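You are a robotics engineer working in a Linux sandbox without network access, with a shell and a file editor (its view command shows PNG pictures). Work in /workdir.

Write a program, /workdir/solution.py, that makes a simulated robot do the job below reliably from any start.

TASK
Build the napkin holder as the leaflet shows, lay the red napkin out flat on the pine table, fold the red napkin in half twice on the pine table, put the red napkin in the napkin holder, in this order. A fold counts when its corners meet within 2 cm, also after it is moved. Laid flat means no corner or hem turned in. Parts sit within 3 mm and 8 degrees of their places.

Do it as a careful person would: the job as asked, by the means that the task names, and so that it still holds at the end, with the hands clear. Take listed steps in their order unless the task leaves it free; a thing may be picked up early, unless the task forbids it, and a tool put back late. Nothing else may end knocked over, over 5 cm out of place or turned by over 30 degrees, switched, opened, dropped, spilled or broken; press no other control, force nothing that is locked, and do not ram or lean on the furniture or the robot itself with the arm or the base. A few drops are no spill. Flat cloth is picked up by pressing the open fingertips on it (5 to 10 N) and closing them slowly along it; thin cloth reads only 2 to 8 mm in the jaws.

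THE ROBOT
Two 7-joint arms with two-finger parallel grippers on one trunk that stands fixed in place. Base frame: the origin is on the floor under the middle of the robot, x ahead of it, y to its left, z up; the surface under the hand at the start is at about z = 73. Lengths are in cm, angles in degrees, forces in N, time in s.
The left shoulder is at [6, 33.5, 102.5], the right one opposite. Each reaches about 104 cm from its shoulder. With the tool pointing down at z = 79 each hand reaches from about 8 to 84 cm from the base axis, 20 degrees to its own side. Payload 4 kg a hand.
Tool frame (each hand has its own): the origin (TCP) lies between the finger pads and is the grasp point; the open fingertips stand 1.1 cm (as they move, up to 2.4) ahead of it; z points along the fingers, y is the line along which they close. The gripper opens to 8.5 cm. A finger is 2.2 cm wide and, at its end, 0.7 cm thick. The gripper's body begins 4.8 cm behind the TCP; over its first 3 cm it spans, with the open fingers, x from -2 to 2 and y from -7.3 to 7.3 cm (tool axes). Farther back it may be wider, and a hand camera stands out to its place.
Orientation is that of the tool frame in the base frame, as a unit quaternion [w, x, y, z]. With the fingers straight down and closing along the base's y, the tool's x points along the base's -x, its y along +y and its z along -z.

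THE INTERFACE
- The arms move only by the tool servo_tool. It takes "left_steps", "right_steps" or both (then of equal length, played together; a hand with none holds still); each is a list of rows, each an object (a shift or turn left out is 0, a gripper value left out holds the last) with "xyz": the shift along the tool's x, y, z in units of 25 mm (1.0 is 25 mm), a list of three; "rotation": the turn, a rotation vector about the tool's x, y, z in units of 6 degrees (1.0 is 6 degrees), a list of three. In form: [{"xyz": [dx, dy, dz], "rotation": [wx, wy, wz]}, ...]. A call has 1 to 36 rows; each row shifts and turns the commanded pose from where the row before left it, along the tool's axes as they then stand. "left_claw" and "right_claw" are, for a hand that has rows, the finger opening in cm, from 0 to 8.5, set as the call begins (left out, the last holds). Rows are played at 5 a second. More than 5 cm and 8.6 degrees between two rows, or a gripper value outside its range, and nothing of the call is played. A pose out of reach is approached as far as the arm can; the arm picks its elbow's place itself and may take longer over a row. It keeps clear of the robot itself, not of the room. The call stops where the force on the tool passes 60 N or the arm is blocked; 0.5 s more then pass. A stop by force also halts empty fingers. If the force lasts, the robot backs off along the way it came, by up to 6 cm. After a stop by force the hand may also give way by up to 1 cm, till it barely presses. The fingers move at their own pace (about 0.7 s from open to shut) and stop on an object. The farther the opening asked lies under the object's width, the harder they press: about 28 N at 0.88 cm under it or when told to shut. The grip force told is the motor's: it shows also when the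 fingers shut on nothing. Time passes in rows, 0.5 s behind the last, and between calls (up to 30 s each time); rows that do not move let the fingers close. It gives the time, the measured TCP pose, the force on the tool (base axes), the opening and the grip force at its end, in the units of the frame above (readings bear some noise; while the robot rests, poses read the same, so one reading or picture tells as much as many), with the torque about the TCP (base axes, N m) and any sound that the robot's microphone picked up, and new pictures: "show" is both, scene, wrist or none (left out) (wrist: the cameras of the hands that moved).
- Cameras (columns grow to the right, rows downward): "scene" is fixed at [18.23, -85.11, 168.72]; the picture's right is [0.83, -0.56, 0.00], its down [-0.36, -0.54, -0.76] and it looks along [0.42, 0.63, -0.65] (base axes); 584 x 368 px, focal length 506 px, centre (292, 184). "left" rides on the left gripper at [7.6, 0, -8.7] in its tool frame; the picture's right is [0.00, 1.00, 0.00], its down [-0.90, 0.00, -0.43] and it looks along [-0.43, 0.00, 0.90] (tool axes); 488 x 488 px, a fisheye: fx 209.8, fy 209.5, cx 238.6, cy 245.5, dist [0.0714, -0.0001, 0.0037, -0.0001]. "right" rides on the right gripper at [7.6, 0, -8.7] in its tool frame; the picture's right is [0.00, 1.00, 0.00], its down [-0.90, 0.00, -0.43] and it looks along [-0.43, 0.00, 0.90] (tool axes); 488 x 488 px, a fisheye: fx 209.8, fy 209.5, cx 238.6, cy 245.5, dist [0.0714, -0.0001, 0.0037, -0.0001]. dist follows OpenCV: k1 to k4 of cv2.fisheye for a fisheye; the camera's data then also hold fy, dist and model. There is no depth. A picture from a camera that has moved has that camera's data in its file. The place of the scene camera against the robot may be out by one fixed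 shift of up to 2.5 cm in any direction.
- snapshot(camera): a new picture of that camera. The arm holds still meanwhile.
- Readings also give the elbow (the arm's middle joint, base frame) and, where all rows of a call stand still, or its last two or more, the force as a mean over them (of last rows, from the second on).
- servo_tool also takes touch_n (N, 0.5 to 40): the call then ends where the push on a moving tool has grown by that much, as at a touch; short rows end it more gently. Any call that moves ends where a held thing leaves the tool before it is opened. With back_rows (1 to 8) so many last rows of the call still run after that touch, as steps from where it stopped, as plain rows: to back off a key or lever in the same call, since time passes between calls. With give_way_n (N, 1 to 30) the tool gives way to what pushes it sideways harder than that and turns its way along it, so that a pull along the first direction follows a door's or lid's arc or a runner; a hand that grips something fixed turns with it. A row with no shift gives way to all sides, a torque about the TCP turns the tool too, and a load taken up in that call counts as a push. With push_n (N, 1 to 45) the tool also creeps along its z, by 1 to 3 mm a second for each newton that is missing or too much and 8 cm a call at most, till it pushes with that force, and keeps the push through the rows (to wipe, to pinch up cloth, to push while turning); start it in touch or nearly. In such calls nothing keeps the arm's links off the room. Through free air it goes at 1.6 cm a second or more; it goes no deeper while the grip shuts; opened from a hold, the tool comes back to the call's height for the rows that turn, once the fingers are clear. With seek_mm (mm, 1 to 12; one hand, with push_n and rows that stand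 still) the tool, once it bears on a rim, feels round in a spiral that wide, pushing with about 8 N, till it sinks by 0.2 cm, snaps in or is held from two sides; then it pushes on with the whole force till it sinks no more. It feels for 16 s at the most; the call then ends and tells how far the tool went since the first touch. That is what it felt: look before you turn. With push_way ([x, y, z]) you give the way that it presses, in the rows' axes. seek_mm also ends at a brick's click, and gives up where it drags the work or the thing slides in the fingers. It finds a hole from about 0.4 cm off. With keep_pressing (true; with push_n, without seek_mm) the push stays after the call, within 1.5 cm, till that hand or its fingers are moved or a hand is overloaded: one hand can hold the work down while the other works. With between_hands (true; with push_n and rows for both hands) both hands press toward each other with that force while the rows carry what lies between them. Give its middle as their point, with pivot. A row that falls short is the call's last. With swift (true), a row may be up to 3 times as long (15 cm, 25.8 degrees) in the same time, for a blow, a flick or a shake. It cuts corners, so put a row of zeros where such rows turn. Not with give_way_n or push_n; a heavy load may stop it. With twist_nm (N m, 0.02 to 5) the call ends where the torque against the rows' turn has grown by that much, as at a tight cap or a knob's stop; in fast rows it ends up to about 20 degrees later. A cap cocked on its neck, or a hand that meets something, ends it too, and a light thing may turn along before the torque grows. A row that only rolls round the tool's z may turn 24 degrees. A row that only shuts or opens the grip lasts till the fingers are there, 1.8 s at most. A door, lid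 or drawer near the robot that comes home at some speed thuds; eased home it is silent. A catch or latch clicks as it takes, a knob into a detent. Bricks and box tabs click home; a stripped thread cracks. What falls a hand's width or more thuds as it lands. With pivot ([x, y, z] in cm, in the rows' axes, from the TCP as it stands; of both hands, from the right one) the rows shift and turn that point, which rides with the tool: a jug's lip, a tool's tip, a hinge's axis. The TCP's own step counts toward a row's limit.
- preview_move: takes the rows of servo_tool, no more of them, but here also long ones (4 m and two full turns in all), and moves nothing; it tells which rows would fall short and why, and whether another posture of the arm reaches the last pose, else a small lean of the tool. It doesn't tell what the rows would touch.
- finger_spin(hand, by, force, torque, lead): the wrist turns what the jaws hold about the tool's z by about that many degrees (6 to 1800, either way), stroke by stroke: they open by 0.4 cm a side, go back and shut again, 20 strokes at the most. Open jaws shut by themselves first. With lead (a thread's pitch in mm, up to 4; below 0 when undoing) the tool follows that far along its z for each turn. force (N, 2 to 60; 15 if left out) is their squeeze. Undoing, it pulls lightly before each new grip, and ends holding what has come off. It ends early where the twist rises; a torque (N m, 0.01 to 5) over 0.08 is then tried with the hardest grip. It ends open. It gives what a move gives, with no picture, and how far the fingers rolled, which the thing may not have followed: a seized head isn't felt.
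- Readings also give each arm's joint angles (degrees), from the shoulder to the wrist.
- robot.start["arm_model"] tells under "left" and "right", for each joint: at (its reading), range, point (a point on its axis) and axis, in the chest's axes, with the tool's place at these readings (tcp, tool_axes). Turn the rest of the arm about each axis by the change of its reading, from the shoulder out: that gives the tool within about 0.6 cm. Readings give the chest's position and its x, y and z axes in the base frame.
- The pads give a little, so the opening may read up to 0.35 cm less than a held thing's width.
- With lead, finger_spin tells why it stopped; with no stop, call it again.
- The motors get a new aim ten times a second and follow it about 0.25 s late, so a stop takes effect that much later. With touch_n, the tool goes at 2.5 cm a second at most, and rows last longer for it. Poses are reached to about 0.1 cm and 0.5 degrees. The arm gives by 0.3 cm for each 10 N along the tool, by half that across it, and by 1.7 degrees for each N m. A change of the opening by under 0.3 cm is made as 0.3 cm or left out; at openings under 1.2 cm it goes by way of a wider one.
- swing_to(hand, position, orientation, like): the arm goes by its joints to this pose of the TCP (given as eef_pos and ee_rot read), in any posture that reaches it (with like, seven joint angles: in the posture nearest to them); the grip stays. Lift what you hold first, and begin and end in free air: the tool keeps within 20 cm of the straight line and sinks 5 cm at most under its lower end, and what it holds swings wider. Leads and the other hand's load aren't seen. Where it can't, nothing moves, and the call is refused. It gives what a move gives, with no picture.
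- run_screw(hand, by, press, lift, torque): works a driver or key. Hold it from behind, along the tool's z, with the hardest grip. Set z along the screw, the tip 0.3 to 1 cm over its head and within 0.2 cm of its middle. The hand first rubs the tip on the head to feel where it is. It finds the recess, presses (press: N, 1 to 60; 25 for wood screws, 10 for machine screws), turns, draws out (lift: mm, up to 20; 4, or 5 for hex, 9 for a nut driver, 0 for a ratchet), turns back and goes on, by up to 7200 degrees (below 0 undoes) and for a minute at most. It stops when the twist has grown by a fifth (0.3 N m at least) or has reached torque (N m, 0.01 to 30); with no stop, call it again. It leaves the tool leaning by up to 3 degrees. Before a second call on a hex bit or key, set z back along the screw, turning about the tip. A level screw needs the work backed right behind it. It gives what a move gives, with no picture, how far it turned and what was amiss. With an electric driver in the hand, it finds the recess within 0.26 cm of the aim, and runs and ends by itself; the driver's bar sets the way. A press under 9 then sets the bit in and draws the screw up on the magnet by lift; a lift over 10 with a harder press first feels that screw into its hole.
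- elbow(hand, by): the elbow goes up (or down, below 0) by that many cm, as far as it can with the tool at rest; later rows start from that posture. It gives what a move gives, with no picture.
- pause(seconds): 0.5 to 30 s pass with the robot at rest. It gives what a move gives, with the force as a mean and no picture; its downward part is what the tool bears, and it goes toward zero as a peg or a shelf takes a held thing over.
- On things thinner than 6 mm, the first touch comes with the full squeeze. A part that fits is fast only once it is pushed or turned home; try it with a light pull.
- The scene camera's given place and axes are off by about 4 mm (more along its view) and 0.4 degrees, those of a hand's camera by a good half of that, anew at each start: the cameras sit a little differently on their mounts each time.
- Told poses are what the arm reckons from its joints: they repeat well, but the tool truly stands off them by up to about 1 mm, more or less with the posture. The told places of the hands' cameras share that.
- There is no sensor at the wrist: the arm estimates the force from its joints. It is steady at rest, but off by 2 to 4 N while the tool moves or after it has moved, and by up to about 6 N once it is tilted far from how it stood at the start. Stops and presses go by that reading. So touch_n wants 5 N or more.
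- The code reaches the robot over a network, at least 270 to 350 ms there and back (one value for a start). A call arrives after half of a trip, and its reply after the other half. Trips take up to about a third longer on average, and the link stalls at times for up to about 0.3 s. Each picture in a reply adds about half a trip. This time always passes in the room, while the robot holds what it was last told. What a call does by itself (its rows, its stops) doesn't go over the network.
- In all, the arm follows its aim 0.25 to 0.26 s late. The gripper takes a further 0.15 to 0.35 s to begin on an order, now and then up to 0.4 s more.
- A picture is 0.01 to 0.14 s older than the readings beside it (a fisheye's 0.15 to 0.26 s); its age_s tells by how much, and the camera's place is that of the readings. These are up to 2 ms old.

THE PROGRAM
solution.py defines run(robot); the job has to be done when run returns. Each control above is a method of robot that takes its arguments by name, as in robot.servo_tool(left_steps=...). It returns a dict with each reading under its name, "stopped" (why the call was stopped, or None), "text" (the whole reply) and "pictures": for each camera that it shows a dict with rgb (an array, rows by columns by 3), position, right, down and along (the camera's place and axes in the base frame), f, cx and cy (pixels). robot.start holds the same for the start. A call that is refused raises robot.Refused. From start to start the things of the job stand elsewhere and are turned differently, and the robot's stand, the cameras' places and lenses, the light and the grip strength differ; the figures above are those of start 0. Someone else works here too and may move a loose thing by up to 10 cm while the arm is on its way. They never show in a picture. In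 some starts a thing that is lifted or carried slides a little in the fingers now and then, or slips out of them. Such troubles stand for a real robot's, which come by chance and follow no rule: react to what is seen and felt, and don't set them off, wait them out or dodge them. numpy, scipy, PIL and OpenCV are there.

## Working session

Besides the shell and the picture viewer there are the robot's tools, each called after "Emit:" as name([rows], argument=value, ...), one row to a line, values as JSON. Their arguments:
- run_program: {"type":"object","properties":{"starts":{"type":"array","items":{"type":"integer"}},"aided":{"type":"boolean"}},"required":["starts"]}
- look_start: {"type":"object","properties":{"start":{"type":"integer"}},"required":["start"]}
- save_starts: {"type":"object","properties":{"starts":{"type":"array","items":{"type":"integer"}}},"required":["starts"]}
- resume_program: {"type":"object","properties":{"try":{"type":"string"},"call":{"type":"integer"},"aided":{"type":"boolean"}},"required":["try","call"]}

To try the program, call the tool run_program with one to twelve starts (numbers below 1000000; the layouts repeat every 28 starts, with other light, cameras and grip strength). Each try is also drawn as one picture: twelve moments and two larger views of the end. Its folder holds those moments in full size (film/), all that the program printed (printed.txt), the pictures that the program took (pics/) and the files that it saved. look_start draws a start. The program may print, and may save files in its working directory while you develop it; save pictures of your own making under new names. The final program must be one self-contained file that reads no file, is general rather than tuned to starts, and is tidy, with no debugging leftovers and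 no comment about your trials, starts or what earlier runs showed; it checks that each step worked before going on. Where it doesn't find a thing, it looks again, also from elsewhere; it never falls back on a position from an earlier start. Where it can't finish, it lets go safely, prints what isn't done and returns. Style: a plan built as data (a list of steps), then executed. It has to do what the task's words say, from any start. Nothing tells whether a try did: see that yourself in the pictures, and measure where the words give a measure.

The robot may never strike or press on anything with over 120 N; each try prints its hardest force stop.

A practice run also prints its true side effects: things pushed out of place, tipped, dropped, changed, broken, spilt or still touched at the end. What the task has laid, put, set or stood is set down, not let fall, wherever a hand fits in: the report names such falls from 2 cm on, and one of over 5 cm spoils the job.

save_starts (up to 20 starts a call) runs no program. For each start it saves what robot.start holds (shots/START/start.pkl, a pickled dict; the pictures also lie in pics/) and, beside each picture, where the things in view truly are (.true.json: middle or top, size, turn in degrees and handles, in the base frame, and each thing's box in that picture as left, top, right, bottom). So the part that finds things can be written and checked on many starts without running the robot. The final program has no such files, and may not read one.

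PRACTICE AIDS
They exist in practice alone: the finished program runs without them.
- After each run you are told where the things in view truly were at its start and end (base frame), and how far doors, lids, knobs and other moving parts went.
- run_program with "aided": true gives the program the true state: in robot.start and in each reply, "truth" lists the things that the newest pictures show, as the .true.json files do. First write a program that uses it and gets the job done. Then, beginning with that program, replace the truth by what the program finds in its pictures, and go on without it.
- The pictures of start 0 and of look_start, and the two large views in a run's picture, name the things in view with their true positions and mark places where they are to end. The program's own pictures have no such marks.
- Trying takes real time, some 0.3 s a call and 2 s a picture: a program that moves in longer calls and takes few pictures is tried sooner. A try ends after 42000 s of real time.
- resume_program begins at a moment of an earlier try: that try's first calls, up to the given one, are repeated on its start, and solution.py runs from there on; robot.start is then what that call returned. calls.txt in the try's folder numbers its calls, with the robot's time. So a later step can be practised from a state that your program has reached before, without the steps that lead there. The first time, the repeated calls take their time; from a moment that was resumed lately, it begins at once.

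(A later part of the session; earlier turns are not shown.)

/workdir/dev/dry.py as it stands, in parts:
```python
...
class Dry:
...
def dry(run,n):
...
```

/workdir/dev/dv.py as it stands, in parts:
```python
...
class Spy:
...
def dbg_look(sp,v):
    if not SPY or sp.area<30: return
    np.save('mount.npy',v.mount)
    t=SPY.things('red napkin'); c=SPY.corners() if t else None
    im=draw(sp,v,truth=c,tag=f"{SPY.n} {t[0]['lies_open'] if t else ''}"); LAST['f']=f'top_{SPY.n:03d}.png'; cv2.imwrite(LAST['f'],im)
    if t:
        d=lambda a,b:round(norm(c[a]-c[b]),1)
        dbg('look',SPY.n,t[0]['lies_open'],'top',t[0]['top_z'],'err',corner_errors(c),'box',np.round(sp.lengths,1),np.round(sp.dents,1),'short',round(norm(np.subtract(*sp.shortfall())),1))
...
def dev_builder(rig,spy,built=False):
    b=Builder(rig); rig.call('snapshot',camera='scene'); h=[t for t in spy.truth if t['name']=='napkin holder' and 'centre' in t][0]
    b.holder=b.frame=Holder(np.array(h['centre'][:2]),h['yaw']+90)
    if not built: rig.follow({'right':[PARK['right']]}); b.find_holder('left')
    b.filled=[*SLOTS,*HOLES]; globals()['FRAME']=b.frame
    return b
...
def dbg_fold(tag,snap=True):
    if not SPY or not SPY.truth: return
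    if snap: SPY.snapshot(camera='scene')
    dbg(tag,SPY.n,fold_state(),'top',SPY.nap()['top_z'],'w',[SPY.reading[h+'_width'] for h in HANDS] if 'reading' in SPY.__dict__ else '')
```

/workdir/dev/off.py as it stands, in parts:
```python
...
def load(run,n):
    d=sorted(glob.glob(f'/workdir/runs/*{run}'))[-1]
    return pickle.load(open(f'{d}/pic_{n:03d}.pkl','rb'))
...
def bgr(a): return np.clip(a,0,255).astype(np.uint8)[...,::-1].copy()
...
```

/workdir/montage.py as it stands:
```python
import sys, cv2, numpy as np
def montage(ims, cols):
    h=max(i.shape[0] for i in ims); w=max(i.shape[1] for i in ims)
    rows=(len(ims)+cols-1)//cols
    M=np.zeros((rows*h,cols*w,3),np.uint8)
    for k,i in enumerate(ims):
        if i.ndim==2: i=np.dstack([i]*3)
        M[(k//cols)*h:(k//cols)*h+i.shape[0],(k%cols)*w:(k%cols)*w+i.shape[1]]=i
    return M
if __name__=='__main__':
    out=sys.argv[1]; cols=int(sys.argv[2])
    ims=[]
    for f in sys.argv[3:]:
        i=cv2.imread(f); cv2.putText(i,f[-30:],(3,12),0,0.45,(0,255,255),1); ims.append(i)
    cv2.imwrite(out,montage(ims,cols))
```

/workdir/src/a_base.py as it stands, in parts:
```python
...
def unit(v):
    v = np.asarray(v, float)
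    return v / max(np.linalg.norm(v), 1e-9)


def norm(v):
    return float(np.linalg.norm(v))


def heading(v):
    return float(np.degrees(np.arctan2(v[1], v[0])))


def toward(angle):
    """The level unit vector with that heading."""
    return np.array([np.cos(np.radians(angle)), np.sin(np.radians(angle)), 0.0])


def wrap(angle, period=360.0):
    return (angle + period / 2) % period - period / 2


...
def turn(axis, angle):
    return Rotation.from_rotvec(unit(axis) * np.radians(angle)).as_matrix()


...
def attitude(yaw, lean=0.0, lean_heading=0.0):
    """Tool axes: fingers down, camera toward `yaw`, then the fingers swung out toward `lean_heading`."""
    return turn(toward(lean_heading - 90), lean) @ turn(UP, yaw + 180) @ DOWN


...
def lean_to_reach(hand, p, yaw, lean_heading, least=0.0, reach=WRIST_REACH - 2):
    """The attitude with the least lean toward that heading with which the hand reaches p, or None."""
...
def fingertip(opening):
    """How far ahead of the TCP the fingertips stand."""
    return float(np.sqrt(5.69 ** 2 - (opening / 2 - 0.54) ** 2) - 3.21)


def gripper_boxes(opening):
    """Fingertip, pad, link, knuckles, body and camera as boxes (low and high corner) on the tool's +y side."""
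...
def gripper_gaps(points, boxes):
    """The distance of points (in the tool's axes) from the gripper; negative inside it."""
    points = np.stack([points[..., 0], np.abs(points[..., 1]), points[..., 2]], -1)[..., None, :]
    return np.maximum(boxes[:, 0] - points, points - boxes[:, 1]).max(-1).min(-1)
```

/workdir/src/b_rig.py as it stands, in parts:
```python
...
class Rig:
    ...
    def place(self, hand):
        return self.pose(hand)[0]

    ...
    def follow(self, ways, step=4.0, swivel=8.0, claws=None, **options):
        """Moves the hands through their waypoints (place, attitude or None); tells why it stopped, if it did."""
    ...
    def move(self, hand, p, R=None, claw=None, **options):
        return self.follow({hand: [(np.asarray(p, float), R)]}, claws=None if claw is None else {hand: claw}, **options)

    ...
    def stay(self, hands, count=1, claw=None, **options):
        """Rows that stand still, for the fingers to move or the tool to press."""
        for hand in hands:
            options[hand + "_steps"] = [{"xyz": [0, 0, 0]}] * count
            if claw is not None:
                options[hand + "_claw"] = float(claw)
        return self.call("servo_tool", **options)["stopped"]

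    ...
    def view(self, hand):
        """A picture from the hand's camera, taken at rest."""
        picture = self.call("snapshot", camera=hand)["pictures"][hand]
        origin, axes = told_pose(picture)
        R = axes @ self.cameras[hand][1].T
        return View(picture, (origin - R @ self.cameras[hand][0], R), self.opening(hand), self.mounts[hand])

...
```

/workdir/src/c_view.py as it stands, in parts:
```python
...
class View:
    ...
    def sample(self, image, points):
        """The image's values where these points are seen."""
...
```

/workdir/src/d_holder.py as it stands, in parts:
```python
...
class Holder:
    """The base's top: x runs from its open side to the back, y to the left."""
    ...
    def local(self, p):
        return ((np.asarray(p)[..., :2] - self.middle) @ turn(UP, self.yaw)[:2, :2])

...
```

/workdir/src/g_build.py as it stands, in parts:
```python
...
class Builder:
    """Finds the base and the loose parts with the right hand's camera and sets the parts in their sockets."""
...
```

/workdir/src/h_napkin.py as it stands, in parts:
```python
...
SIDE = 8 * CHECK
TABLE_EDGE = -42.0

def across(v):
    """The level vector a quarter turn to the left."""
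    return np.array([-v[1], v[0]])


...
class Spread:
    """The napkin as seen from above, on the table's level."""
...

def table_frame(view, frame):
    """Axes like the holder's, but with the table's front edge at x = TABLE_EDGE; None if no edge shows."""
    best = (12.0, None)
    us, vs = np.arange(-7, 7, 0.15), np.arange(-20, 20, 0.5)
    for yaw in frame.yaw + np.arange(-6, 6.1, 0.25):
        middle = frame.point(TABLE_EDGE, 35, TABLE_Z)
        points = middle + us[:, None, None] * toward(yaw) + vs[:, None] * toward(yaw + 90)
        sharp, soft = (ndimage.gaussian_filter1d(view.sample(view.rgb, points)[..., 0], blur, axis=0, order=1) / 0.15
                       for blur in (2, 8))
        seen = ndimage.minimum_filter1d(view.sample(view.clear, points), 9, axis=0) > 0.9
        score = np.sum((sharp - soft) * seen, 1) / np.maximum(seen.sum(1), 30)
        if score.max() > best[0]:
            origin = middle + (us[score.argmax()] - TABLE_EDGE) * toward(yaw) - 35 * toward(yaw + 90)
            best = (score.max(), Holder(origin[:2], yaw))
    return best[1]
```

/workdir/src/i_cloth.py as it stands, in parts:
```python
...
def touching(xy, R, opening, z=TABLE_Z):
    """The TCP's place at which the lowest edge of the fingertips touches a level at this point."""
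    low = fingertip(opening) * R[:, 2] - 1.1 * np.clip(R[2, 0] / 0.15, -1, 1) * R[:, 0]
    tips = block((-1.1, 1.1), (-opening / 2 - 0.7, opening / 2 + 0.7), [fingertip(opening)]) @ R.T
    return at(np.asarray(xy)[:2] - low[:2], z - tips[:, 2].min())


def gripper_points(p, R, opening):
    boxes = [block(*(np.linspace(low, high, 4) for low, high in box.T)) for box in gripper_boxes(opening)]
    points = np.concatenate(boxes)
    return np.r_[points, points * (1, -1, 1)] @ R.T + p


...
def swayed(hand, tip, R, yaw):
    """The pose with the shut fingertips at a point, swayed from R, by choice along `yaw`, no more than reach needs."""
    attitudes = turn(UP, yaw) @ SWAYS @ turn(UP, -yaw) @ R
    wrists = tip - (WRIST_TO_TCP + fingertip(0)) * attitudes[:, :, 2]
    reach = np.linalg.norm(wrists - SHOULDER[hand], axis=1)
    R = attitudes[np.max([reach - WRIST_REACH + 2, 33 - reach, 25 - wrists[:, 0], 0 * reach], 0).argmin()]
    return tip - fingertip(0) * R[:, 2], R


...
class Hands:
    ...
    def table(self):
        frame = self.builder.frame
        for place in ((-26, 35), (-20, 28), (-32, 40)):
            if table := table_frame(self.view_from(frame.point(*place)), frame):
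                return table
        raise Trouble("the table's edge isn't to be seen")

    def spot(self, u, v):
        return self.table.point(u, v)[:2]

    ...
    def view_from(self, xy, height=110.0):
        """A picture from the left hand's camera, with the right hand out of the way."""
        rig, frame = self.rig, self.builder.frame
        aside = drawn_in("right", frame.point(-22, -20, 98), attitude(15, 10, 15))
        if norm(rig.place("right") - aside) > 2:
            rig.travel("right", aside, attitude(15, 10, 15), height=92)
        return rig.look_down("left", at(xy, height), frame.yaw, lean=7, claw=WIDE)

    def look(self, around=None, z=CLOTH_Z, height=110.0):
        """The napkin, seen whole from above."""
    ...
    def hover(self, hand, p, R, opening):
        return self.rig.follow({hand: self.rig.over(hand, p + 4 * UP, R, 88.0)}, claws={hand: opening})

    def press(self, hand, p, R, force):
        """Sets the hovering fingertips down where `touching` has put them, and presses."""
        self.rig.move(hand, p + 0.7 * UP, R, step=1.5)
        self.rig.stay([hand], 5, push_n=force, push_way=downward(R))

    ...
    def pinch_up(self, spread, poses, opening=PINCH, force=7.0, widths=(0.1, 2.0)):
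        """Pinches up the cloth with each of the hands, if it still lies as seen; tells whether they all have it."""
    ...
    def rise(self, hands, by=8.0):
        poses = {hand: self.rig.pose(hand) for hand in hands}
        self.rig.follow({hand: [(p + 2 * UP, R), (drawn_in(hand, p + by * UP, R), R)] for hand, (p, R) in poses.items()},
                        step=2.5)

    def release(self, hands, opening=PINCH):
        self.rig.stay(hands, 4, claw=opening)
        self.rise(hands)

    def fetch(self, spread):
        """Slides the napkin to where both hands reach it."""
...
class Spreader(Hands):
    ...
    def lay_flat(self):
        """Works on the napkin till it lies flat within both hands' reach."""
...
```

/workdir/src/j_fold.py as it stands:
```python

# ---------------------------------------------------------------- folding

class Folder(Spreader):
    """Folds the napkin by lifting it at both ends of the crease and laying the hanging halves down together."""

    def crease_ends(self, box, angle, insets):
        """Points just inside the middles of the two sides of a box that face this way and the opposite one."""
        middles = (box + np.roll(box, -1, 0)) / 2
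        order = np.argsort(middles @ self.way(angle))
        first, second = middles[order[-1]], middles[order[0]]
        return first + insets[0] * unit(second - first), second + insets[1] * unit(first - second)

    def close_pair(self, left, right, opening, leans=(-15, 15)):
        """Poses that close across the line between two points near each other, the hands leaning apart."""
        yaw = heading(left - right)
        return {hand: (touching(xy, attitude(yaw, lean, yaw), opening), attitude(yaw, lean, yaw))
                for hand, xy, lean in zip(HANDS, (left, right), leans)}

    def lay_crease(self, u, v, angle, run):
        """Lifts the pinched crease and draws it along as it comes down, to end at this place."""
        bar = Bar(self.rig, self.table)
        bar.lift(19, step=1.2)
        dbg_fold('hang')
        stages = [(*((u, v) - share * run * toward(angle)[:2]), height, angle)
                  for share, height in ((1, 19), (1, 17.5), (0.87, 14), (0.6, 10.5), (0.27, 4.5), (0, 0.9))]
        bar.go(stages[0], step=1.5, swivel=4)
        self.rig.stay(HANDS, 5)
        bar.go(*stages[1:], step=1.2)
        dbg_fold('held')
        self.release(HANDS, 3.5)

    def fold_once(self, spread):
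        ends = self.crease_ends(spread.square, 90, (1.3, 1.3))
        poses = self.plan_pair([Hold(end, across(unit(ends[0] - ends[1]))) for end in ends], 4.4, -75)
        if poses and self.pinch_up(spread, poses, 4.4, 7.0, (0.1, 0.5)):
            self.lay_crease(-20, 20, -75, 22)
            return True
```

View /workdir/v/a.png

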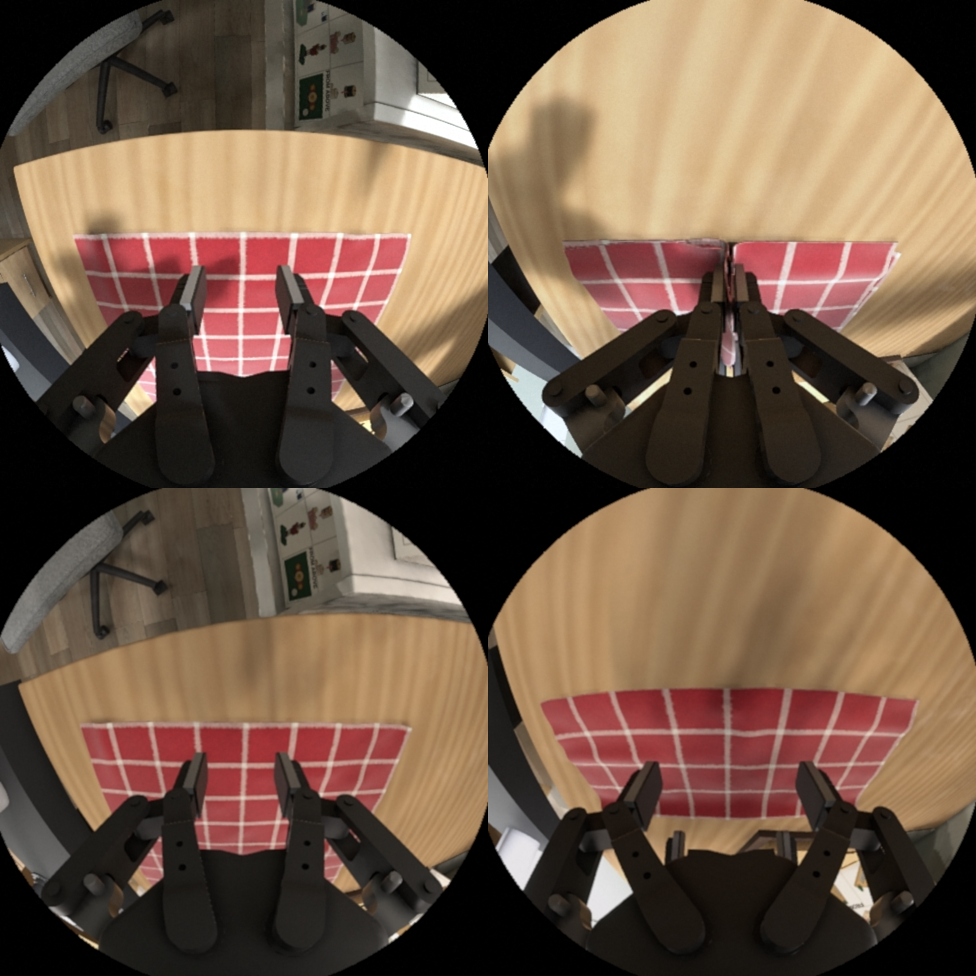

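```bash
cd /workdir && grep -A3 "^8[5-8] " runs/037_start20/log.txt | cut -c1-520 | sed -n 2,7p; cat > /tmp/a.py <<'P'
exec(open('/workdir/dev/off.py').read())
ims=[cv2.resize(bgr(load(r,n)[0]['scene']['rgb']),None,fx=1.0,fy=1.0) for r,n in (('037_start20',89),('037_start25',81),('037_start9',83),('037_start8',81))]
ims[0]=cv2.resize(ims[0][40:224,130:422],None,fx=2,fy=2)
cv2.imwrite('/workdir/v/a.png',montage(ims,2))
P
python /tmp/a.py
```

```text
   >> hang 85 max 1.6 at -24.8 33.6 : -0.5 -0.1 5.8 | -0.2 -0.3 5.6 | -0.4 0.1 5.9 | 1.1 0.2 6.0 top 94.3 w [0.28, 0.2]
86 servo {'left_steps': 10, 'right_steps': 10} t 213.4 real 738  | l [57.61, 22.73, 93.5] w 0.28 g 41.1 F [-0.3, -4.7, -34.1] j [28, 35, 40, 88, -38, 66, -82] | r [60.06, 15.13, 95.8] w 0.2 g 40.9 F [-1.0, 3.2, 36.3] j [26, 60, -36, 33, 18, 80, 61]
   >> STOP fell short [-8.33422943 29.82025991 19.         10.        ]
87 servo {'left_steps': 5, 'right_steps': 5} t 215.2 real 751  | l [57.59, 22.72, 93.52] w 0.28 g 40.5 F [-0.6, -5.3, -35.9] j [28, 35, 40, 88, -38, 66, -82] | r [60.08, 15.14, 95.82] w 0.2 g 41.1 F [-0.1, 5.1, 36.4] j [26, 60, -36, 33, 18, 79, 61]
88 servo {'left_steps': 27, 'right_steps': 27} t 220.4 real 791 stopped in row 22 (left hand): the force on the tool passed its limit at 60 N (the reading | l [42.78, 18.93, 79.56] w 0.28 g 40.8 F [0.0, 3.7, -1.2] j [34, 35, 31, 123, -55, 35, -65] | r [45.1, 10.97, 81.21] w 0.2 g 40.9 F [0.8, -2.3, 0.3] j [19, 53, -38, 86, 21, 40, 49] ## stops so far: 1, the hardest at 60 N
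   >> STOP stopped in row 22 (left hand): the force on the tool passed  [-30.   26.    0.9  10. ]
```

View /workdir/v/a.png

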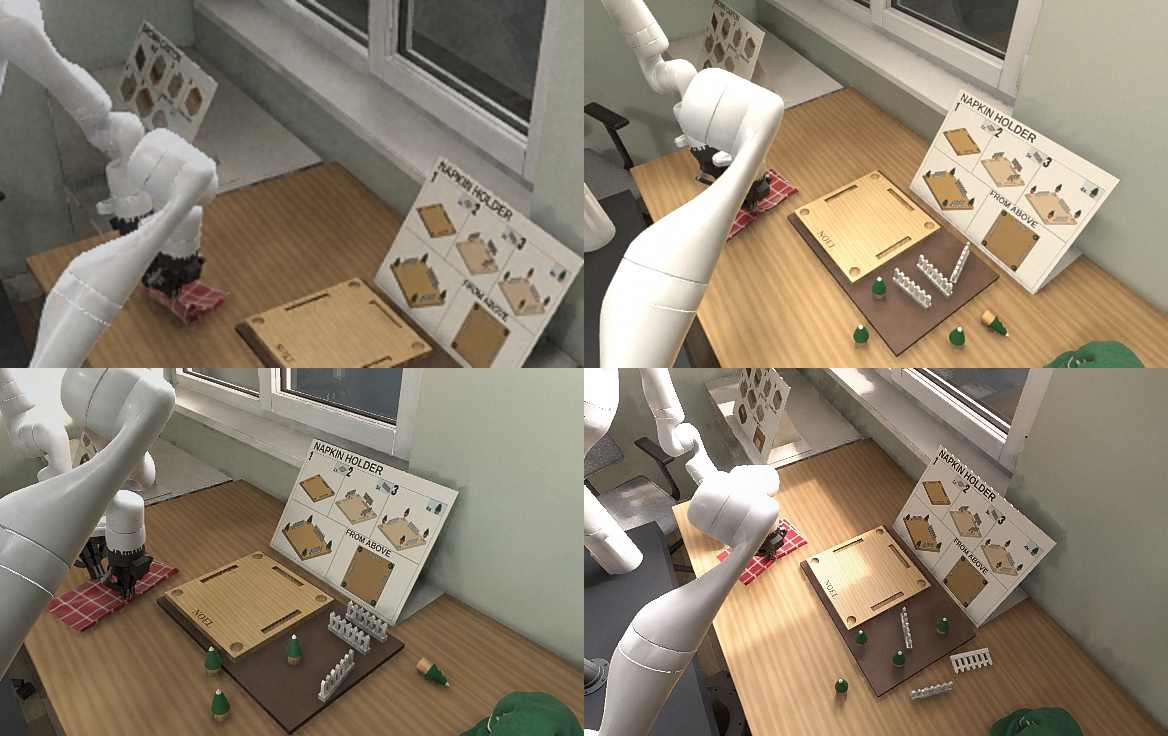

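```bash
cd /workdir && cp src/j_fold.py dev/j_fold_crease.py && python - <<'P'
s=open('src/h_napkin.py').read()
i=s.index('def table_frame')
s=s[:i]+'''def table_edge(view, middle, inward, half):
    """A point on the table's edge near `middle` and the heading from there on to the table; None if no edge shows."""
    best = (12.0, None)
    us, vs = np.arange(-7, 7, 0.15), np.arange(-half, half, 0.5)
    for yaw in inward + np.arange(-6, 6.1, 0.25):
        points = at(middle, TABLE_Z) + us[:, None, None] * toward(yaw) + vs[:, None] * toward(yaw + 90)
        sharp, soft = (ndimage.gaussian_filter1d(view.sample(view.rgb, points)[..., 0], blur, axis=0, order=1) / 0.15
                       for blur in (2, 8))
        seen = ndimage.minimum_filter1d(view.sample(view.clear, points), 9, axis=0) > 0.9
        score = np.sum((sharp - soft) * seen, 1) / np.maximum(seen.sum(1), 30)
        if score.max() > best[0]:
            best = (score.max(), (at(middle, TABLE_Z) + us[score.argmax()] * toward(yaw), yaw))
    return best[1]
'''
s=s.replace("TABLE_EDGE = -42.0","TABLE_EDGE, TABLE_END = -42.0, 58.7")
open('src/h_napkin.py','w').write(s)
s=open('src/i_cloth.py').read()
s=s.replace('''            if table := table_frame(self.view_from(frame.point(*place)), frame):
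                return table
''','''            if edge := table_edge(self.view_from(frame.point(*place)), frame.point(TABLE_EDGE, 35), frame.yaw, 20):
                point, yaw = edge
                return Holder((point - TABLE_EDGE * toward(yaw) - 35 * toward(yaw + 90))[:2], yaw)
''')
open('src/i_cloth.py','w').write(s)
open('src/j_fold.py','w').write('''

# ---------------------------------------------------------------- folding

FREE = dict(pitch=25, sweep=0, bite=2.8, opening=4.0, force=7.0, over=0.0)
OVERHANG = 3.0


class Folder(Spreader):
    """Folds the napkin by laying its far corners on the near ones, and carries it by all four corners."""

    def corners(self, box):
        """A box's far left, far right, near left and near right corner."""
        return [max(box, key=lambda corner: corner @ self.way(angle)) for angle in (45, -45, 135, -135)]

    def slide(self, spread, yaw, *stages):
        """Presses on the napkin's middle with open fingers and takes it through stages of place and turn."""
        R = attitude(yaw)
        p = touching(spread.middle, R, WIDE)
        self.hover("left", p, R, WIDE)
        self.press("left", p, R, 5.0)
        z = self.rig.place("left")[2]
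        self.rig.follow({"left": [(at(xy, z), attitude(yaw + spin)) for xy, spin in stages]}, step=1.2, swivel=4, push_n=5.0)
        self.rise(["left"])

    def fold(self, spread, box, length, leans):
        rig, corners = self.rig, self.corners(box)
        back = unit(corners[2] + corners[3] - corners[0] - corners[1])
        yaw, bite, opening = heading(-across(back)), FREE['bite'], FREE['opening']
        poses, ends = {}, {}
        for hand, far, near, side, lean in zip(HANDS, corners, corners[2:], (1, -1), leans):
            xy = far + bite * back + 1.3 * side * across(back)
            R = lean_to_reach(hand, at(xy, TABLE_Z + 5), yaw, yaw, lean)
            poses[hand] = touching(xy, R, opening), R
            ends[hand] = near - (bite + opening / 2 - FREE['over']) * back + 1.3 * side * across(back)
        if not self.pinch_up(spread, poses, opening, FREE['force'], (0.1, 1.5)):
            return False
        dbg_fold('pinched')
        ways = {}
        for hand in HANDS:
            p, R = rig.pose(hand)
            start = p + fingertip(0) * R[:, 2]
            ways[hand] = [swayed(hand, at(start[:2] + share * (ends[hand] - start[:2]), TABLE_Z + height),
                                 turn(toward(yaw), -FREE['pitch'] * share) @ R, heading(-back))
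                          for share, height in ((0.03, 4), (0.15, 7), (0.33, 9), (0.52, 9), (0.72, 7.5), (0.9, 4.5), (1, 1.2))]
        stopped = rig.follow(ways, step=1.2)
        dbg_fold('held ' + str(stopped))
        rig.stay(HANDS, 4, claw=3.0)
        if FREE['sweep']:
            rig.follow({hand: [(rig.place(hand) + UP, None), (rig.place(hand) + at(5 * back, 1.5), None)] for hand in HANDS}, step=0.8)
        self.rise(HANDS)
        return True

    def corner_over_edge(self, spread):
        """Slides the folded napkin till its open corner juts out over the table's left end."""
        edge, inward = table_edge(self.view_from(self.spot(-25, 50), 100), self.spot(-25, TABLE_END), self.table.yaw - 90, 12)
        out = self.corners(spread.box)[2] - spread.middle
        spin, to = wrap(inward + 180 - heading(out)), edge + (norm(out) - OVERHANG) * toward(inward)
        self.slide(spread, heading(out) - 180, (to + 8 * toward(inward), spin), (to, spin))
        return edge, inward

    def clamp(self, edge, inward):
        """Brings one finger up under the jutting corner and shuts the other on it."""
        rig, R = self.rig, attitude(inward + 90, 45, inward)

        def pose(out, height, opening):
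            return edge - out * toward(inward) + height * UP - R @ (0, -opening / 2, fingertip(opening)), R

        self.hover("left", *pose(OVERHANG + 2, 0, 6), 6)
        rig.follow({"left": [pose(OVERHANG + 2, -2.6, 6), pose(0.8, -2.6, 6), pose(0.7, -0.1, 6)]}, step=0.8, touch_n=8)
        rig.view('left')
        for opening in (4.5, 3.0):
            rig.move("left", *pose(0.5, 0.1, opening), claw=opening)
        rig.stay(["left"], 4, claw=0)
        rig.view('left')
        dbg_fold('clamped')

    def carry(self, inward):
        rig, holder = self.rig, self.builder.holder
        p, R = rig.pose("left")
        tip, yaw = p + fingertip(0) * R[:, 2], holder.yaw + 45
        way = [swayed("left", tip + by * toward(inward) + height * UP, attitude(inward + 90, lean, inward), inward)
               for by, height, lean in ((1, 5, 35), (5, 12, 20), (12, 19, 0), (14, 24, 0))]
        rig.follow({"left": way}, step=1.2, swivel=4)
        dbg_fold('hang')

        def pose(along, height):
            return swayed("left", holder.point(0, 0, HOLDER_TOP + height) + along * toward(yaw + 90), attitude(yaw), yaw - 90)

        rig.follow({"left": [pose(25, 27), pose(-8, 27), pose(-11.5, 21)]}, step=1.5, swivel=4)
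        rig.stay(["left"], 5)
        dbg_fold('over')
        rig.follow({"left": [pose(*stage) for stage in ((-11.5, 19), (-9, 16.5), (-3, 13), (3, 7.5), (7.6, 0.8))]}, step=1.0)
        dbg_fold('laid')
        rig.view('left')
        self.release(["left"], 5.0)
''')
P
cat > solution.py <<'P'
exec(open('/workdir/dev/off.py').read())
import os
START=int(os.getcwd().split('start')[-1].split('_')[0])
def run(robot):
    global SPY
    SPY=spy=Spy(robot); rig=Rig(spy); b=dev_builder(rig,spy); s=Folder(rig,b)
    FREE.update({0:dict(pitch=25),8:dict(pitch=0),9:dict(pitch=0,sweep=1),20:dict(pitch=35),22:dict(pitch=25,sweep=1),25:dict(pitch=15)}[START])
    try:
        s.fetch(s.look(s.spot(8,34))); sp=s.lay_flat(); s.fold(sp,sp.square,SIDE,(0,0)); sp=s.look(s.spot(-27,37),73.3,103); dbg_fold('F1',0)
        c=s.corners(sp.box); y=heading(c[0]+c[1]-c[2]-c[3]); spin=wrap(s.table.yaw-85-y)
        s.slide(sp,y,(s.spot(-21,36),0),(s.spot(-21,36),spin),(s.spot(-19,29),spin)); sp=s.look(s.spot(-20,29),73.3,103); dbg_fold('turned',0)
        s.fold(sp,sp.box,SIDE,(-15,15)); sp=s.look(s.spot(-27,29),73.4,98); dbg_fold('F2',0)
        e=s.corner_over_edge(sp); sp=s.look(s.spot(-25,50),73.4,98); dbg_fold('slid',0)
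        s.clamp(*e); s.carry(e[1]); dbg_look(Spread([v:=s.view_from(b.holder.point(-3,3),100)],b.holder.middle,76),v); dbg_fold('END',0)
    except Exception as e: print(repr(e))
P
cat dev/dry.py; python - <<'P'
exec(open('/workdir/dev/off.py').read())
print(np.round(attitude(0,45,-90),2))
print(np.round(turn(toward(90),-25)@attitude(90),2))
P
```

```text
# a stand-in robot that only tracks poses, to catch errors before a run
exec(open('/workdir/dev/off.py').read())
class Dry:
    class Refused(Exception): pass
    def __init__(s,start=13):
        s.start=pickle.load(open(f'/workdir/shots/{start}/start.pkl','rb')); s.r=dict(s.start); s.bad=0
    def servo_tool(s,**kw):
        r=s.r=dict(s.r)
        for h in HANDS:
            w,x,y,z=r[h+'_ee_rot']; R=Rotation.from_quat([x,y,z,w]).as_matrix(); p=np.array(r[h+'_eef_pos'],float)
            for row in kw.get(h+'_steps',[]):
                assert norm(row['xyz'])<2 and norm(row.get('rotation',[0]))<8.6/6,row
                p=p+R@row['xyz']*2.5; R=R@rotation(6*np.array(row.get('rotation',[0,0,0.])))
            if h+'_steps' in kw and not reachable(h,p,R,73): print('unreach',h,np.round(p),round(stretch(h,p,R)),round(wrap(split_attitude(R)[0]-bearing(h,wrist_of(p,R)))),round(wrist_bend(h,p,R)))
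            x,y,z,w=Rotation.from_matrix(R).as_quat(); r[h+'_ee_rot']=[w,x,y,z]; r[h+'_eef_pos']=p.tolist()
            j=list(r[h+'_joint angles']); j[6]=wrap(split_attitude(R)[0]-bearing(h,wrist_of(p,R)))*(-1 if h=='left' else 1); r[h+'_joint angles']=j
            if h+'_claw' in kw: r[h+'_width']=max(kw[h+'_claw'],0.2)
        r['stopped']=None; return r
def dry(run,n):
    pics,t=load(run,n); rig=Rig(Dry()); b=Builder(rig); h=[x for x in load(run,2)[1]+load(run,3)[1]+t if x['name']=='napkin holder' and 'centre' in x][0] if 0 else None
    for f in sorted(glob.glob(sorted(glob.glob(f'/workdir/runs/*{run}'))[-1]+'/pic_*.pkl')):
        hs=[x for x in pickle.load(open(f,'rb'))[1] or [] if x['name']=='napkin holder' and 'centre' in x]
        if hs: h=hs[0]; break
    b.holder=b.frame=Holder(np.array(h['centre'][:2]),h['yaw']+90); b.filled=[*SLOTS,*HOLES]
    rig.follow({'left':[PARK['left']],'right':[([50,-15,99],attitude(15,15,15))]})
    return rig,b,Spread([mkview([p for c,p in pics.items() if c!='scene'][0])],named(t,'red napkin')[0]['centre'])
[[ 1.   -0.    0.  ]
 [-0.   -0.71 -0.71]
 [ 0.    0.71 -0.71]]
[[ 0.    0.91  0.42]
 [ 1.   -0.   -0.  ]
 [ 0.    0.42 -0.91]]
```

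```bash
cd /workdir && cat > dev/t_dry.py <<'P'
exec(open('/workdir/dev/dry.py').read())
import json
class Box:
    def __init__(s,t,u,v,a,b,yaw=0):
        s.middle=t.point(u,v)[:2]; s.box=s.square=np.array([s.middle+x*a/2*toward(t.yaw+yaw)[:2]+y*b/2*toward(t.yaw+yaw+90)[:2] for x,y in ((1,1),(-1,1),(-1,-1),(1,-1))])
    def lies_as_in(s,v): return True
def setup(n):
    T=[]
    for f in glob.glob(f'/workdir/shots/{n}/**/*.true.json',recursive=True):
        j=json.load(open(f)); T+=j if isinstance(j,list) else j.get('things',[])
    h=[x for x in T if x['name']=='napkin holder' and 'centre' in x][0]; t=[x for x in T if x['name']=='pine table'][0]
    rig=Rig(Dry()); b=Builder(rig); b.holder=b.frame=Holder(np.array(h['centre'][:2]),h['yaw']+90); b.filled=[*SLOTS,*HOLES]
    rig.follow({'left':[PARK['left']],'right':[([50,-15,99],attitude(15,15,15))]}); rig.view=lambda h:None
    s=Folder(rig,b); yaw=t['yaw']+90; m=b.frame.point(-42,35); m=m+toward(yaw)*((np.array(t['top'])-m)@toward(yaw)-39)
    s.table=Holder((m+42*toward(yaw)-35*toward(yaw+90))[:2],yaw)
    end=np.array(t['top'])+80*toward(yaw+90); e=s.table.point(-25,58,73); e=e+toward(yaw+90)*((end-e)@toward(yaw+90))
    globals()['table_edge']=lambda *a:(e,yaw-90)
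    paths=rig.paths; rig.gap=99
    def checked(ways,*a):
        P=paths(ways,*a); n=len(next(iter(P.values())))
        for l,r in zip(*[P.get(h,[rig.pose(h)]*n) for h in HANDS]):
            rig.gap=min(rig.gap,gripper_gaps((gripper_points(*l,4)-r[0])@r[1],gripper_boxes(4)).min())
        return P
    rig.paths=checked
    return rig,b,s,s.table.local(e)[1]
if __name__=='__main__':
  for n in (0,7,9,12,13,16,19,20,22,25):
    rig,b,s,e=setup(n); t=s.table; FREE['pitch']=35
    sp=Box(t,-20,37,31,31); s.fold(sp,sp.box,31,(0,0))
    sp=Box(t,-28,37,15,31); s.slide(sp,t.yaw,(s.spot(-21,36),0),(s.spot(-21,36),-85),(s.spot(-19,29),-85))
    sp=Box(t,-19,29,31,15,5); s.view_from(sp.middle); s.fold(sp,sp.box,31,(-15,15))
    sp=Box(t,-27,29,15,15,5); E=s.corner_over_edge(sp); s.clamp(*E); s.carry(E[1]); print(n,'gap',round(rig.gap,1),'end',round(e,1))
P
python dev/t_dry.py
```

```text
unreach left [57. 60. 80.] 73 -51 114
0 gap 2.4 end 59.1
7 gap -0.3 end 59.6
unreach left [35. 32. 78.] 30 3 16
unreach left [35. 32. 75.] 29 3 9
unreach left [35. 32. 75.] 29 3 9
9 gap 0.2 end 60.6
12 gap 2.3 end 58.7
13 gap 2.0 end 58.8
16 gap 1.7 end 58.8
19 gap 2.0 end 58.7
20 gap 0.9 end 58.7
22 gap 2.3 end 58.7
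unreach left [33. 35. 78.] 28 0 14
unreach left [33. 35. 75.] 27 0 6
unreach left [33. 35. 75.] 27 0 6
unreach left [35. 27. 75.] 30 -24 9
unreach left [35. 27. 75.] 30 -24 9
25 gap -0.1 end 58.7
```

```bash
cd /workdir && sed -i 's/33 - reach, 25 - wrists/27 - reach, 25 - wrists/' src/i_cloth.py && sed -i "s/FREE\['pitch'\]=35/FREE['pitch']={0:25,20:25,22:25}.get(n,0)/" dev/t_dry.py && python dev/t_dry.py | grep gap; sed -i "s/20:dict(pitch=35),22:dict(pitch=25,sweep=1),25:dict(pitch=15)/20:dict(pitch=15),22:dict(pitch=25,sweep=1),25:dict(pitch=0,bite=2.4,opening=3.4)/" solution.py
```

```text
0 gap 2.3 end 59.1
7 gap -2.3 end 59.6
9 gap -1.8 end 60.6
12 gap 0.3 end 58.7
13 gap 1.1 end 58.8
16 gap 1.1 end 58.8
19 gap 0.8 end 58.7
20 gap 0.9 end 58.7
22 gap 2.1 end 58.7
25 gap -1.0 end 58.7
```

Emit:
run_program(starts=[0,8,9,20,22,25], aided=true)

```text
start 0: the program ran to its end; ended at 311 s after 125 calls; force stops 0; side effects: none; picture: runs/038_start0/film.png
truly, at the start (base frame, cm): napkin holder middle [71.3, -5.6, 75.0], turned -99.0 degrees; long picket fence middle [77.6, -35.0, 76.3], turned 72.0 degrees; long picket fence middle [74.9, -29.2, 76.3], turned -99.0 degrees; long picket fence middle [69.8, -28.4, 76.3], turned -99.0 degrees; turned green tree middle [62.5, -31.9, 77.4], turned 30.0 degrees; turned green tree middle [66.7, -40.5, 76.2], turned 153.0 degrees; turned green tree middle [52.2, -18.6, 76.2], turned 127.0 degrees; turned green tree middle [56.4, -25.2, 77.4], turned 179.0 degrees; red napkin middle [89.1, 25.2, 74.4], its own corners [[91.4, 28.7, 73.1], [98.2, 23.6, 74.1], [93.4, 14.5, 73.3], [77.2, 32.9, 73.2]], 34% lying open; pine table top [64.9, -26.4, 73.0], turned -100.0 degrees; napkin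 holder top [71.3, -5.6, 75.8], turned -99.0 degrees; brown project board middle [70.0, -13.8, 73.6], turned -99.0 degrees
truly, at the end (base frame, cm): napkin holder middle [71.3, -5.6, 75.0], turned -99.0 degrees; long picket fence middle [77.6, -35.0, 76.3], turned 72.0 degrees; long picket fence middle [74.9, -29.2, 76.3], turned -99.0 degrees; long picket fence middle [69.8, -28.4, 76.3], turned -99.0 degrees; turned green tree middle [62.5, -31.9, 77.4], turned 30.0 degrees; turned green tree middle [66.7, -40.5, 76.2], turned 153.0 degrees; turned green tree middle [52.2, -18.6, 76.2], turned 127.0 degrees; turned green tree middle [56.4, -25.2, 77.4], turned 179.0 degrees; red napkin middle [56.0, 47.8, 73.6], its own corners [[66.3, 48.6, 74.0], [61.7, 51.9, 74.5], [51.8, 58.5, 73.9], [57.0, 59.4, 72.5]], 30% lying open; pine table top [64.9, -26.4, 73.0], turned -100.0 degrees; napkin holder top [71.3, -5.6, 75.8], turned -99.0 degrees; brown project board middle [70.0, -13.8, 73.6], turned -99.0 degrees; napkin holder leaflet middle [96.3, -18.8, 86.3], turned -100.0 degrees

start 8: the program ran to its end; ended at 309 s after 128 calls; force stops 0; side effects: none; picture: runs/038_start8/film.png
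truly, at the start (base frame, cm): napkin holder middle [66.1, -6.8, 75.0], turned -89.0 degrees; long picket fence middle [76.5, -41.9, 73.6], turned 163.0 degrees; long picket fence middle [63.2, -43.1, 75.1], turned -17.0 degrees; long picket fence middle [66.4, -27.4, 76.3], turned -113.0 degrees; turned green tree middle [74.7, -31.6, 77.4], turned 13.0 degrees; turned green tree middle [60.3, -33.5, 77.4], turned 37.0 degrees; turned green tree middle [45.5, -32.0, 76.2], turned 172.0 degrees; turned green tree middle [54.9, -24.3, 77.4], turned -127.0 degrees; red napkin middle [71.9, 26.6, 74.7], its own corners [[75.7, 28.3, 73.0], [77.5, 20.5, 73.1], [70.6, 19.1, 73.0], [63.1, 38.8, 73.1]], 35% lying open; pine table top [63.5, -28.2, 73.0], turned -89.0 degrees; napkin holder top [66.1, -6.8, 75.8], turned -89.0 degrees; brown project board middle [66.3, -15.1, 73.6], turned -89.0 degrees
truly, at the end (base frame, cm): napkin holder middle [66.1, -6.8, 75.0], turned -89.0 degrees; long picket fence middle [76.5, -41.9, 73.6], turned 163.0 degrees; long picket fence middle [63.2, -43.1, 75.1], turned -17.0 degrees; long picket fence middle [66.4, -27.4, 76.3], turned -113.0 degrees; turned green tree middle [74.7, -31.6, 77.4], turned 13.0 degrees; turned green tree middle [60.3, -33.5, 77.4], turned 37.0 degrees; turned green tree middle [45.5, -32.0, 76.2], turned 172.0 degrees; turned green tree middle [54.9, -24.3, 77.4], turned -127.0 degrees; red napkin middle [66.7, -5.7, 76.7], its own corners [[65.3, -1.7, 76.3], [57.6, -1.4, 76.3], [57.2, 1.3, 76.0], [74.5, -11.3, 75.8]], 29% lying open; pine table top [63.5, -28.2, 73.0], turned -89.0 degrees; napkin holder top [66.1, -6.8, 75.8], turned -89.0 degrees; brown project board middle [66.3, -15.1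, 73.6], turned -89.0 degrees; napkin holder leaflet middle [92.8, -14.5, 86.3], turned -89.0 degrees

start 9: the program ran to its end; ended at 326 s after 126 calls; force stops 0; side effects: none; picture: runs/038_start9/film.png
truly, at the start (base frame, cm): napkin holder middle [62.5, -2.6, 75.0], turned -87.0 degrees; long picket fence middle [76.3, -24.7, 76.3], turned -87.0 degrees; long picket fence middle [71.1, -24.9, 76.3], turned -87.0 degrees; long picket fence middle [62.0, -31.5, 76.3], turned -165.0 degrees; turned green tree middle [77.2, -40.9, 74.3], turned -1.0 degrees; turned green tree middle [59.3, -22.6, 77.4], turned 110.0 degrees; turned green tree middle [42.6, -24.1, 76.2], turned -164.0 degrees; turned green tree middle [46.6, -14.9, 76.2], turned -57.0 degrees; red napkin middle [74.1, 35.9, 74.7], its own corners [[76.6, 38.3, 73.1], [82.1, 32.9, 73.6], [71.5, 30.0, 73.1], [66.7, 46.8, 73.1]], 30% lying open; pine table top [61.0, -23.5, 73.0], turned -89.0 degrees; napkin holder top [62.5, -2.6, 75.8], turned -87.0 degrees; brown project board middle [63.0, -10.9, 73.6], turned -87.0 degrees
truly, at the end (base frame, cm): napkin holder middle [62.5, -2.6, 75.0], turned -87.0 degrees; long picket fence middle [76.3, -24.7, 76.3], turned -87.0 degrees; long picket fence middle [71.1, -24.9, 76.3], turned -87.0 degrees; long picket fence middle [62.0, -31.5, 76.3], turned -165.0 degrees; turned green tree middle [77.2, -40.9, 74.3], turned -1.0 degrees; turned green tree middle [59.3, -22.6, 77.4], turned 110.0 degrees; turned green tree middle [42.6, -24.1, 76.2], turned -164.0 degrees; turned green tree middle [46.6, -14.9, 76.2], turned -57.0 degrees; red napkin middle [63.3, -2.3, 76.7], its own corners [[63.3, 0.1,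 77.2], [53.3, 1.5, 76.4], [54.2, 5.3, 75.9], [76.6, -9.7, 76.4]], 30% lying open; pine table top [61.0, -23.5, 73.0], turned -89.0 degrees; napkin holder top [62.5, -2.6, 75.8], turned -87.0 degrees; brown project board middle [63.0, -10.9, 73.6], turned -87.0 degrees; napkin holder leaflet middle [90.8, -5.9, 86.3], turned -88.0 degrees

start 20: the program ran to its end; ended at 303 s after 122 calls; force stops 0; side effects: none; picture: runs/038_start20/film.png
truly, at the start (base frame, cm): napkin holder middle [70.7, -9.8, 75.0], turned -85.0 degrees; long picket fence middle [86.6, -38.8, 76.3], turned 105.0 degrees; long picket fence middle [67.6, -37.8, 76.3], turned -160.0 degrees; long picket fence middle [76.3, -38.6, 76.3], turned 77.0 degrees; turned green tree middle [71.8, -29.2, 77.4], turned 150.0 degrees; turned green tree middle [70.3, -46.4, 76.2], turned 39.0 degrees; turned green tree middle [58.2, -28.2, 77.4], turned -66.0 degrees; turned green tree middle [55.6, -37.8, 76.2], turned 157.0 degrees; red napkin middle [76.3, 32.7, 74.6], its own corners [[79.4, 35.7, 73.1], [82.3, 28.3, 73.9], [74.1, 24.1, 73.1], [70.4, 44.3, 73.1]], 32% lying open; pine table top [69.5, -31.3, 73.0], turned -85.0 degrees; napkin holder top [70.7, -9.8, 75.8], turned -85.0 degrees
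truly, at the end (base frame, cm): napkin holder middle [70.7, -9.8, 75.0], turned -85.0 degrees; long picket fence middle [86.6, -38.8, 76.3], turned 105.0 degrees; long picket fence middle [67.6, -37.8, 76.3], turned -160.0 degrees; long picket fence middle [76.3, -38.6, 76.3], turned 77.0 degrees; turned green tree middle [71.8, -29.2, 77.4], turned 150.0 degrees; turned green tree middle [70.3, -46.4, 76.2], turned 39.0 degrees; turned green tree middle [58.2, -28.2, 77.4], turned -66.0 degrees; turned green tree middle [55.6, -37.8, 76.2], turned 157.0 degrees; red napkin middle [68.7, -8.8, 76.3], its own corners [[65.5, -7.3, 78.1], [61.9, -6.7, 76.3], [61.7, -1.2, 75.9], [67.1, -2.3, 76.7]], 23% lying open; pine table top [69.5, -31.3, 73.0], turned -85.0 degrees; napkin holder top [70.7, -9.8, 75.8], turned -85.0 degrees; brown project board middle [71.5, -18.1, 73.6], turned -85.0 degrees; napkin holder leaflet middle [97.8, -15.7, 86.3], turned -85.0 degrees

start 22: the program ran to its end; ended at 185 s after 76 calls; force stops 0; side effects: none; picture: runs/038_start22/film.png
truly, at the start (base frame, cm): napkin holder middle [72.1, -11.5, 75.0], turned -94.0 degrees; long picket fence middle [66.9, -38.8, 76.3], turned 118.0 degrees; long picket fence middle [78.9, -30.6, 76.3], turned -1.0 degrees; long picket fence middle [76.9, -46.9, 73.6], turned 162.0 degrees; turned green tree middle [73.8, -35.1, 77.4], turned -111.0 degrees; turned green tree middle [66.1, -46.8, 76.2], turned 56.0 degrees; turned green tree middle [54.0, -23.2, 76.2], turned 72.0 degrees; turned green tree middle [50.8, -31.0, 76.2], turned -42.0 degrees; red napkin middle [88.5, 22.4, 74.4], its own corners [[91.2, 25.4, 73.0], [95.7, 18.2, 73.4], [91.0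, 9.9, 73.3], [78.3, 32.1, 73.2]], 34% lying open; pine table top [67.3, -32.5, 73.0], turned -94.0 degrees; napkin holder top [72.1, -11.5, 75.8], turned -94.0 degrees; brown project board middle [71.4, -19.8, 73.6], turned -94.0 degrees
truly, at the end (base frame, cm): napkin holder middle [72.1, -11.5, 75.0], turned -94.0 degrees; long picket fence middle [66.9, -38.8, 76.3], turned 118.0 degrees; long picket fence middle [78.9, -30.6, 76.3], turned -1.0 degrees; long picket fence middle [76.9, -46.9, 73.6], turned 162.0 degrees; turned green tree middle [73.8, -35.1, 77.4], turned -111.0 degrees; turned green tree middle [66.1, -46.8, 76.2], turned 56.0 degrees; turned green tree middle [54.0, -23.2, 76.2], turned 72.0 degrees; turned green tree middle [50.8, -31.0, 76.2], turned -42.0 degrees; red napkin middle [52.9, 25.7, 73.2], its own corners [[65.4, 36.4, 73.4], [38.5, 19.9, 73.3], [35.7, 24.8, 73.1], [64.2, 38.5, 73.4]], 47% lying open; pine table top [67.3, -32.5, 73.0], turned -94.0 degrees; napkin holder top [72.1, -11.5, 75.8], turned -94.0 degrees; brown project board middle [71.4, -19.8, 73.6], turned -94.0 degrees
TypeError("'NoneType' object is not subscriptable")

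start 25: the program ran to its end; ended at 310 s after 122 calls; force stops 0; side effects: none; picture: runs/038_start25/film.png
truly, at the start (base frame, cm): napkin holder middle [63.3, -0.6, 75.0], turned -87.0 degrees; long picket fence middle [73.6, -23.9, 76.3], turned 28.0 degrees; long picket fence middle [60.3, -22.9, 76.3], turned 100.0 degrees; long picket fence middle [66.5, -23.2, 76.3], turned -87.0 degrees; turned green tree middle [70.1, -38.4, 74.3], turned -170.0 degrees; turned green tree middle [61.2, -36.3, 76.2], turned 165.0 degrees; turned green tree middle [54.5, -19.2, 77.4], turned -30.0 degrees; turned green tree middle [45.9, -25.3, 76.2], turned 12.0 degrees; red napkin middle [67.9, 32.5, 74.5], its own corners [[70.3, 36.4, 73.1], [75.3, 29.3, 73.4], [72.6, 20.1, 73.1], [56.8, 39.3, 73.1]], 34% lying open; pine table top [61.2, -22.0, 73.0], turned -87.0 degrees; napkin holder top [63.3, -0.6, 75.8], turned -87.0 degrees; brown project board middle [63.7, -8.8, 73.6], turned -87.0 degrees
truly, at the end (base frame, cm): napkin holder middle [63.3, -0.6, 75.0], turned -87.0 degrees; long picket fence middle [73.6, -23.9, 76.3], turned 28.0 degrees; long picket fence middle [60.3, -22.9, 76.3], turned 100.0 degrees; long picket fence middle [66.5, -23.2, 76.3], turned -87.0 degrees; turned green tree middle [70.1, -38.4, 74.3], turned -170.0 degrees; turned green tree middle [61.2, -36.3, 76.2], turned 165.0 degrees; turned green tree middle [54.5, -19.2, 77.4], turned -30.0 degrees; turned green tree middle [45.9, -25.3, 76.2], turned 12.0 degrees; red napkin middle [63.1, -0.6, 76.7], its own corners [[57.9, 6.5, 78.1], [54.5, 3.6, 76.3], [54.9, 7.0, 75.9], [73.0, -10.4, 76.0]], 28% lying open; pine table top [61.2, -22.0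, 73.0], turned -87.0 degrees; napkin holder top [63.3, -0.6, 75.8], turned -87.0 degrees; brown project board middle [63.7, -8.8, 73.6], turned -87.0 degrees; napkin holder leaflet middle [91.2, -16.5, 86.3], turned -88.0 degrees
```

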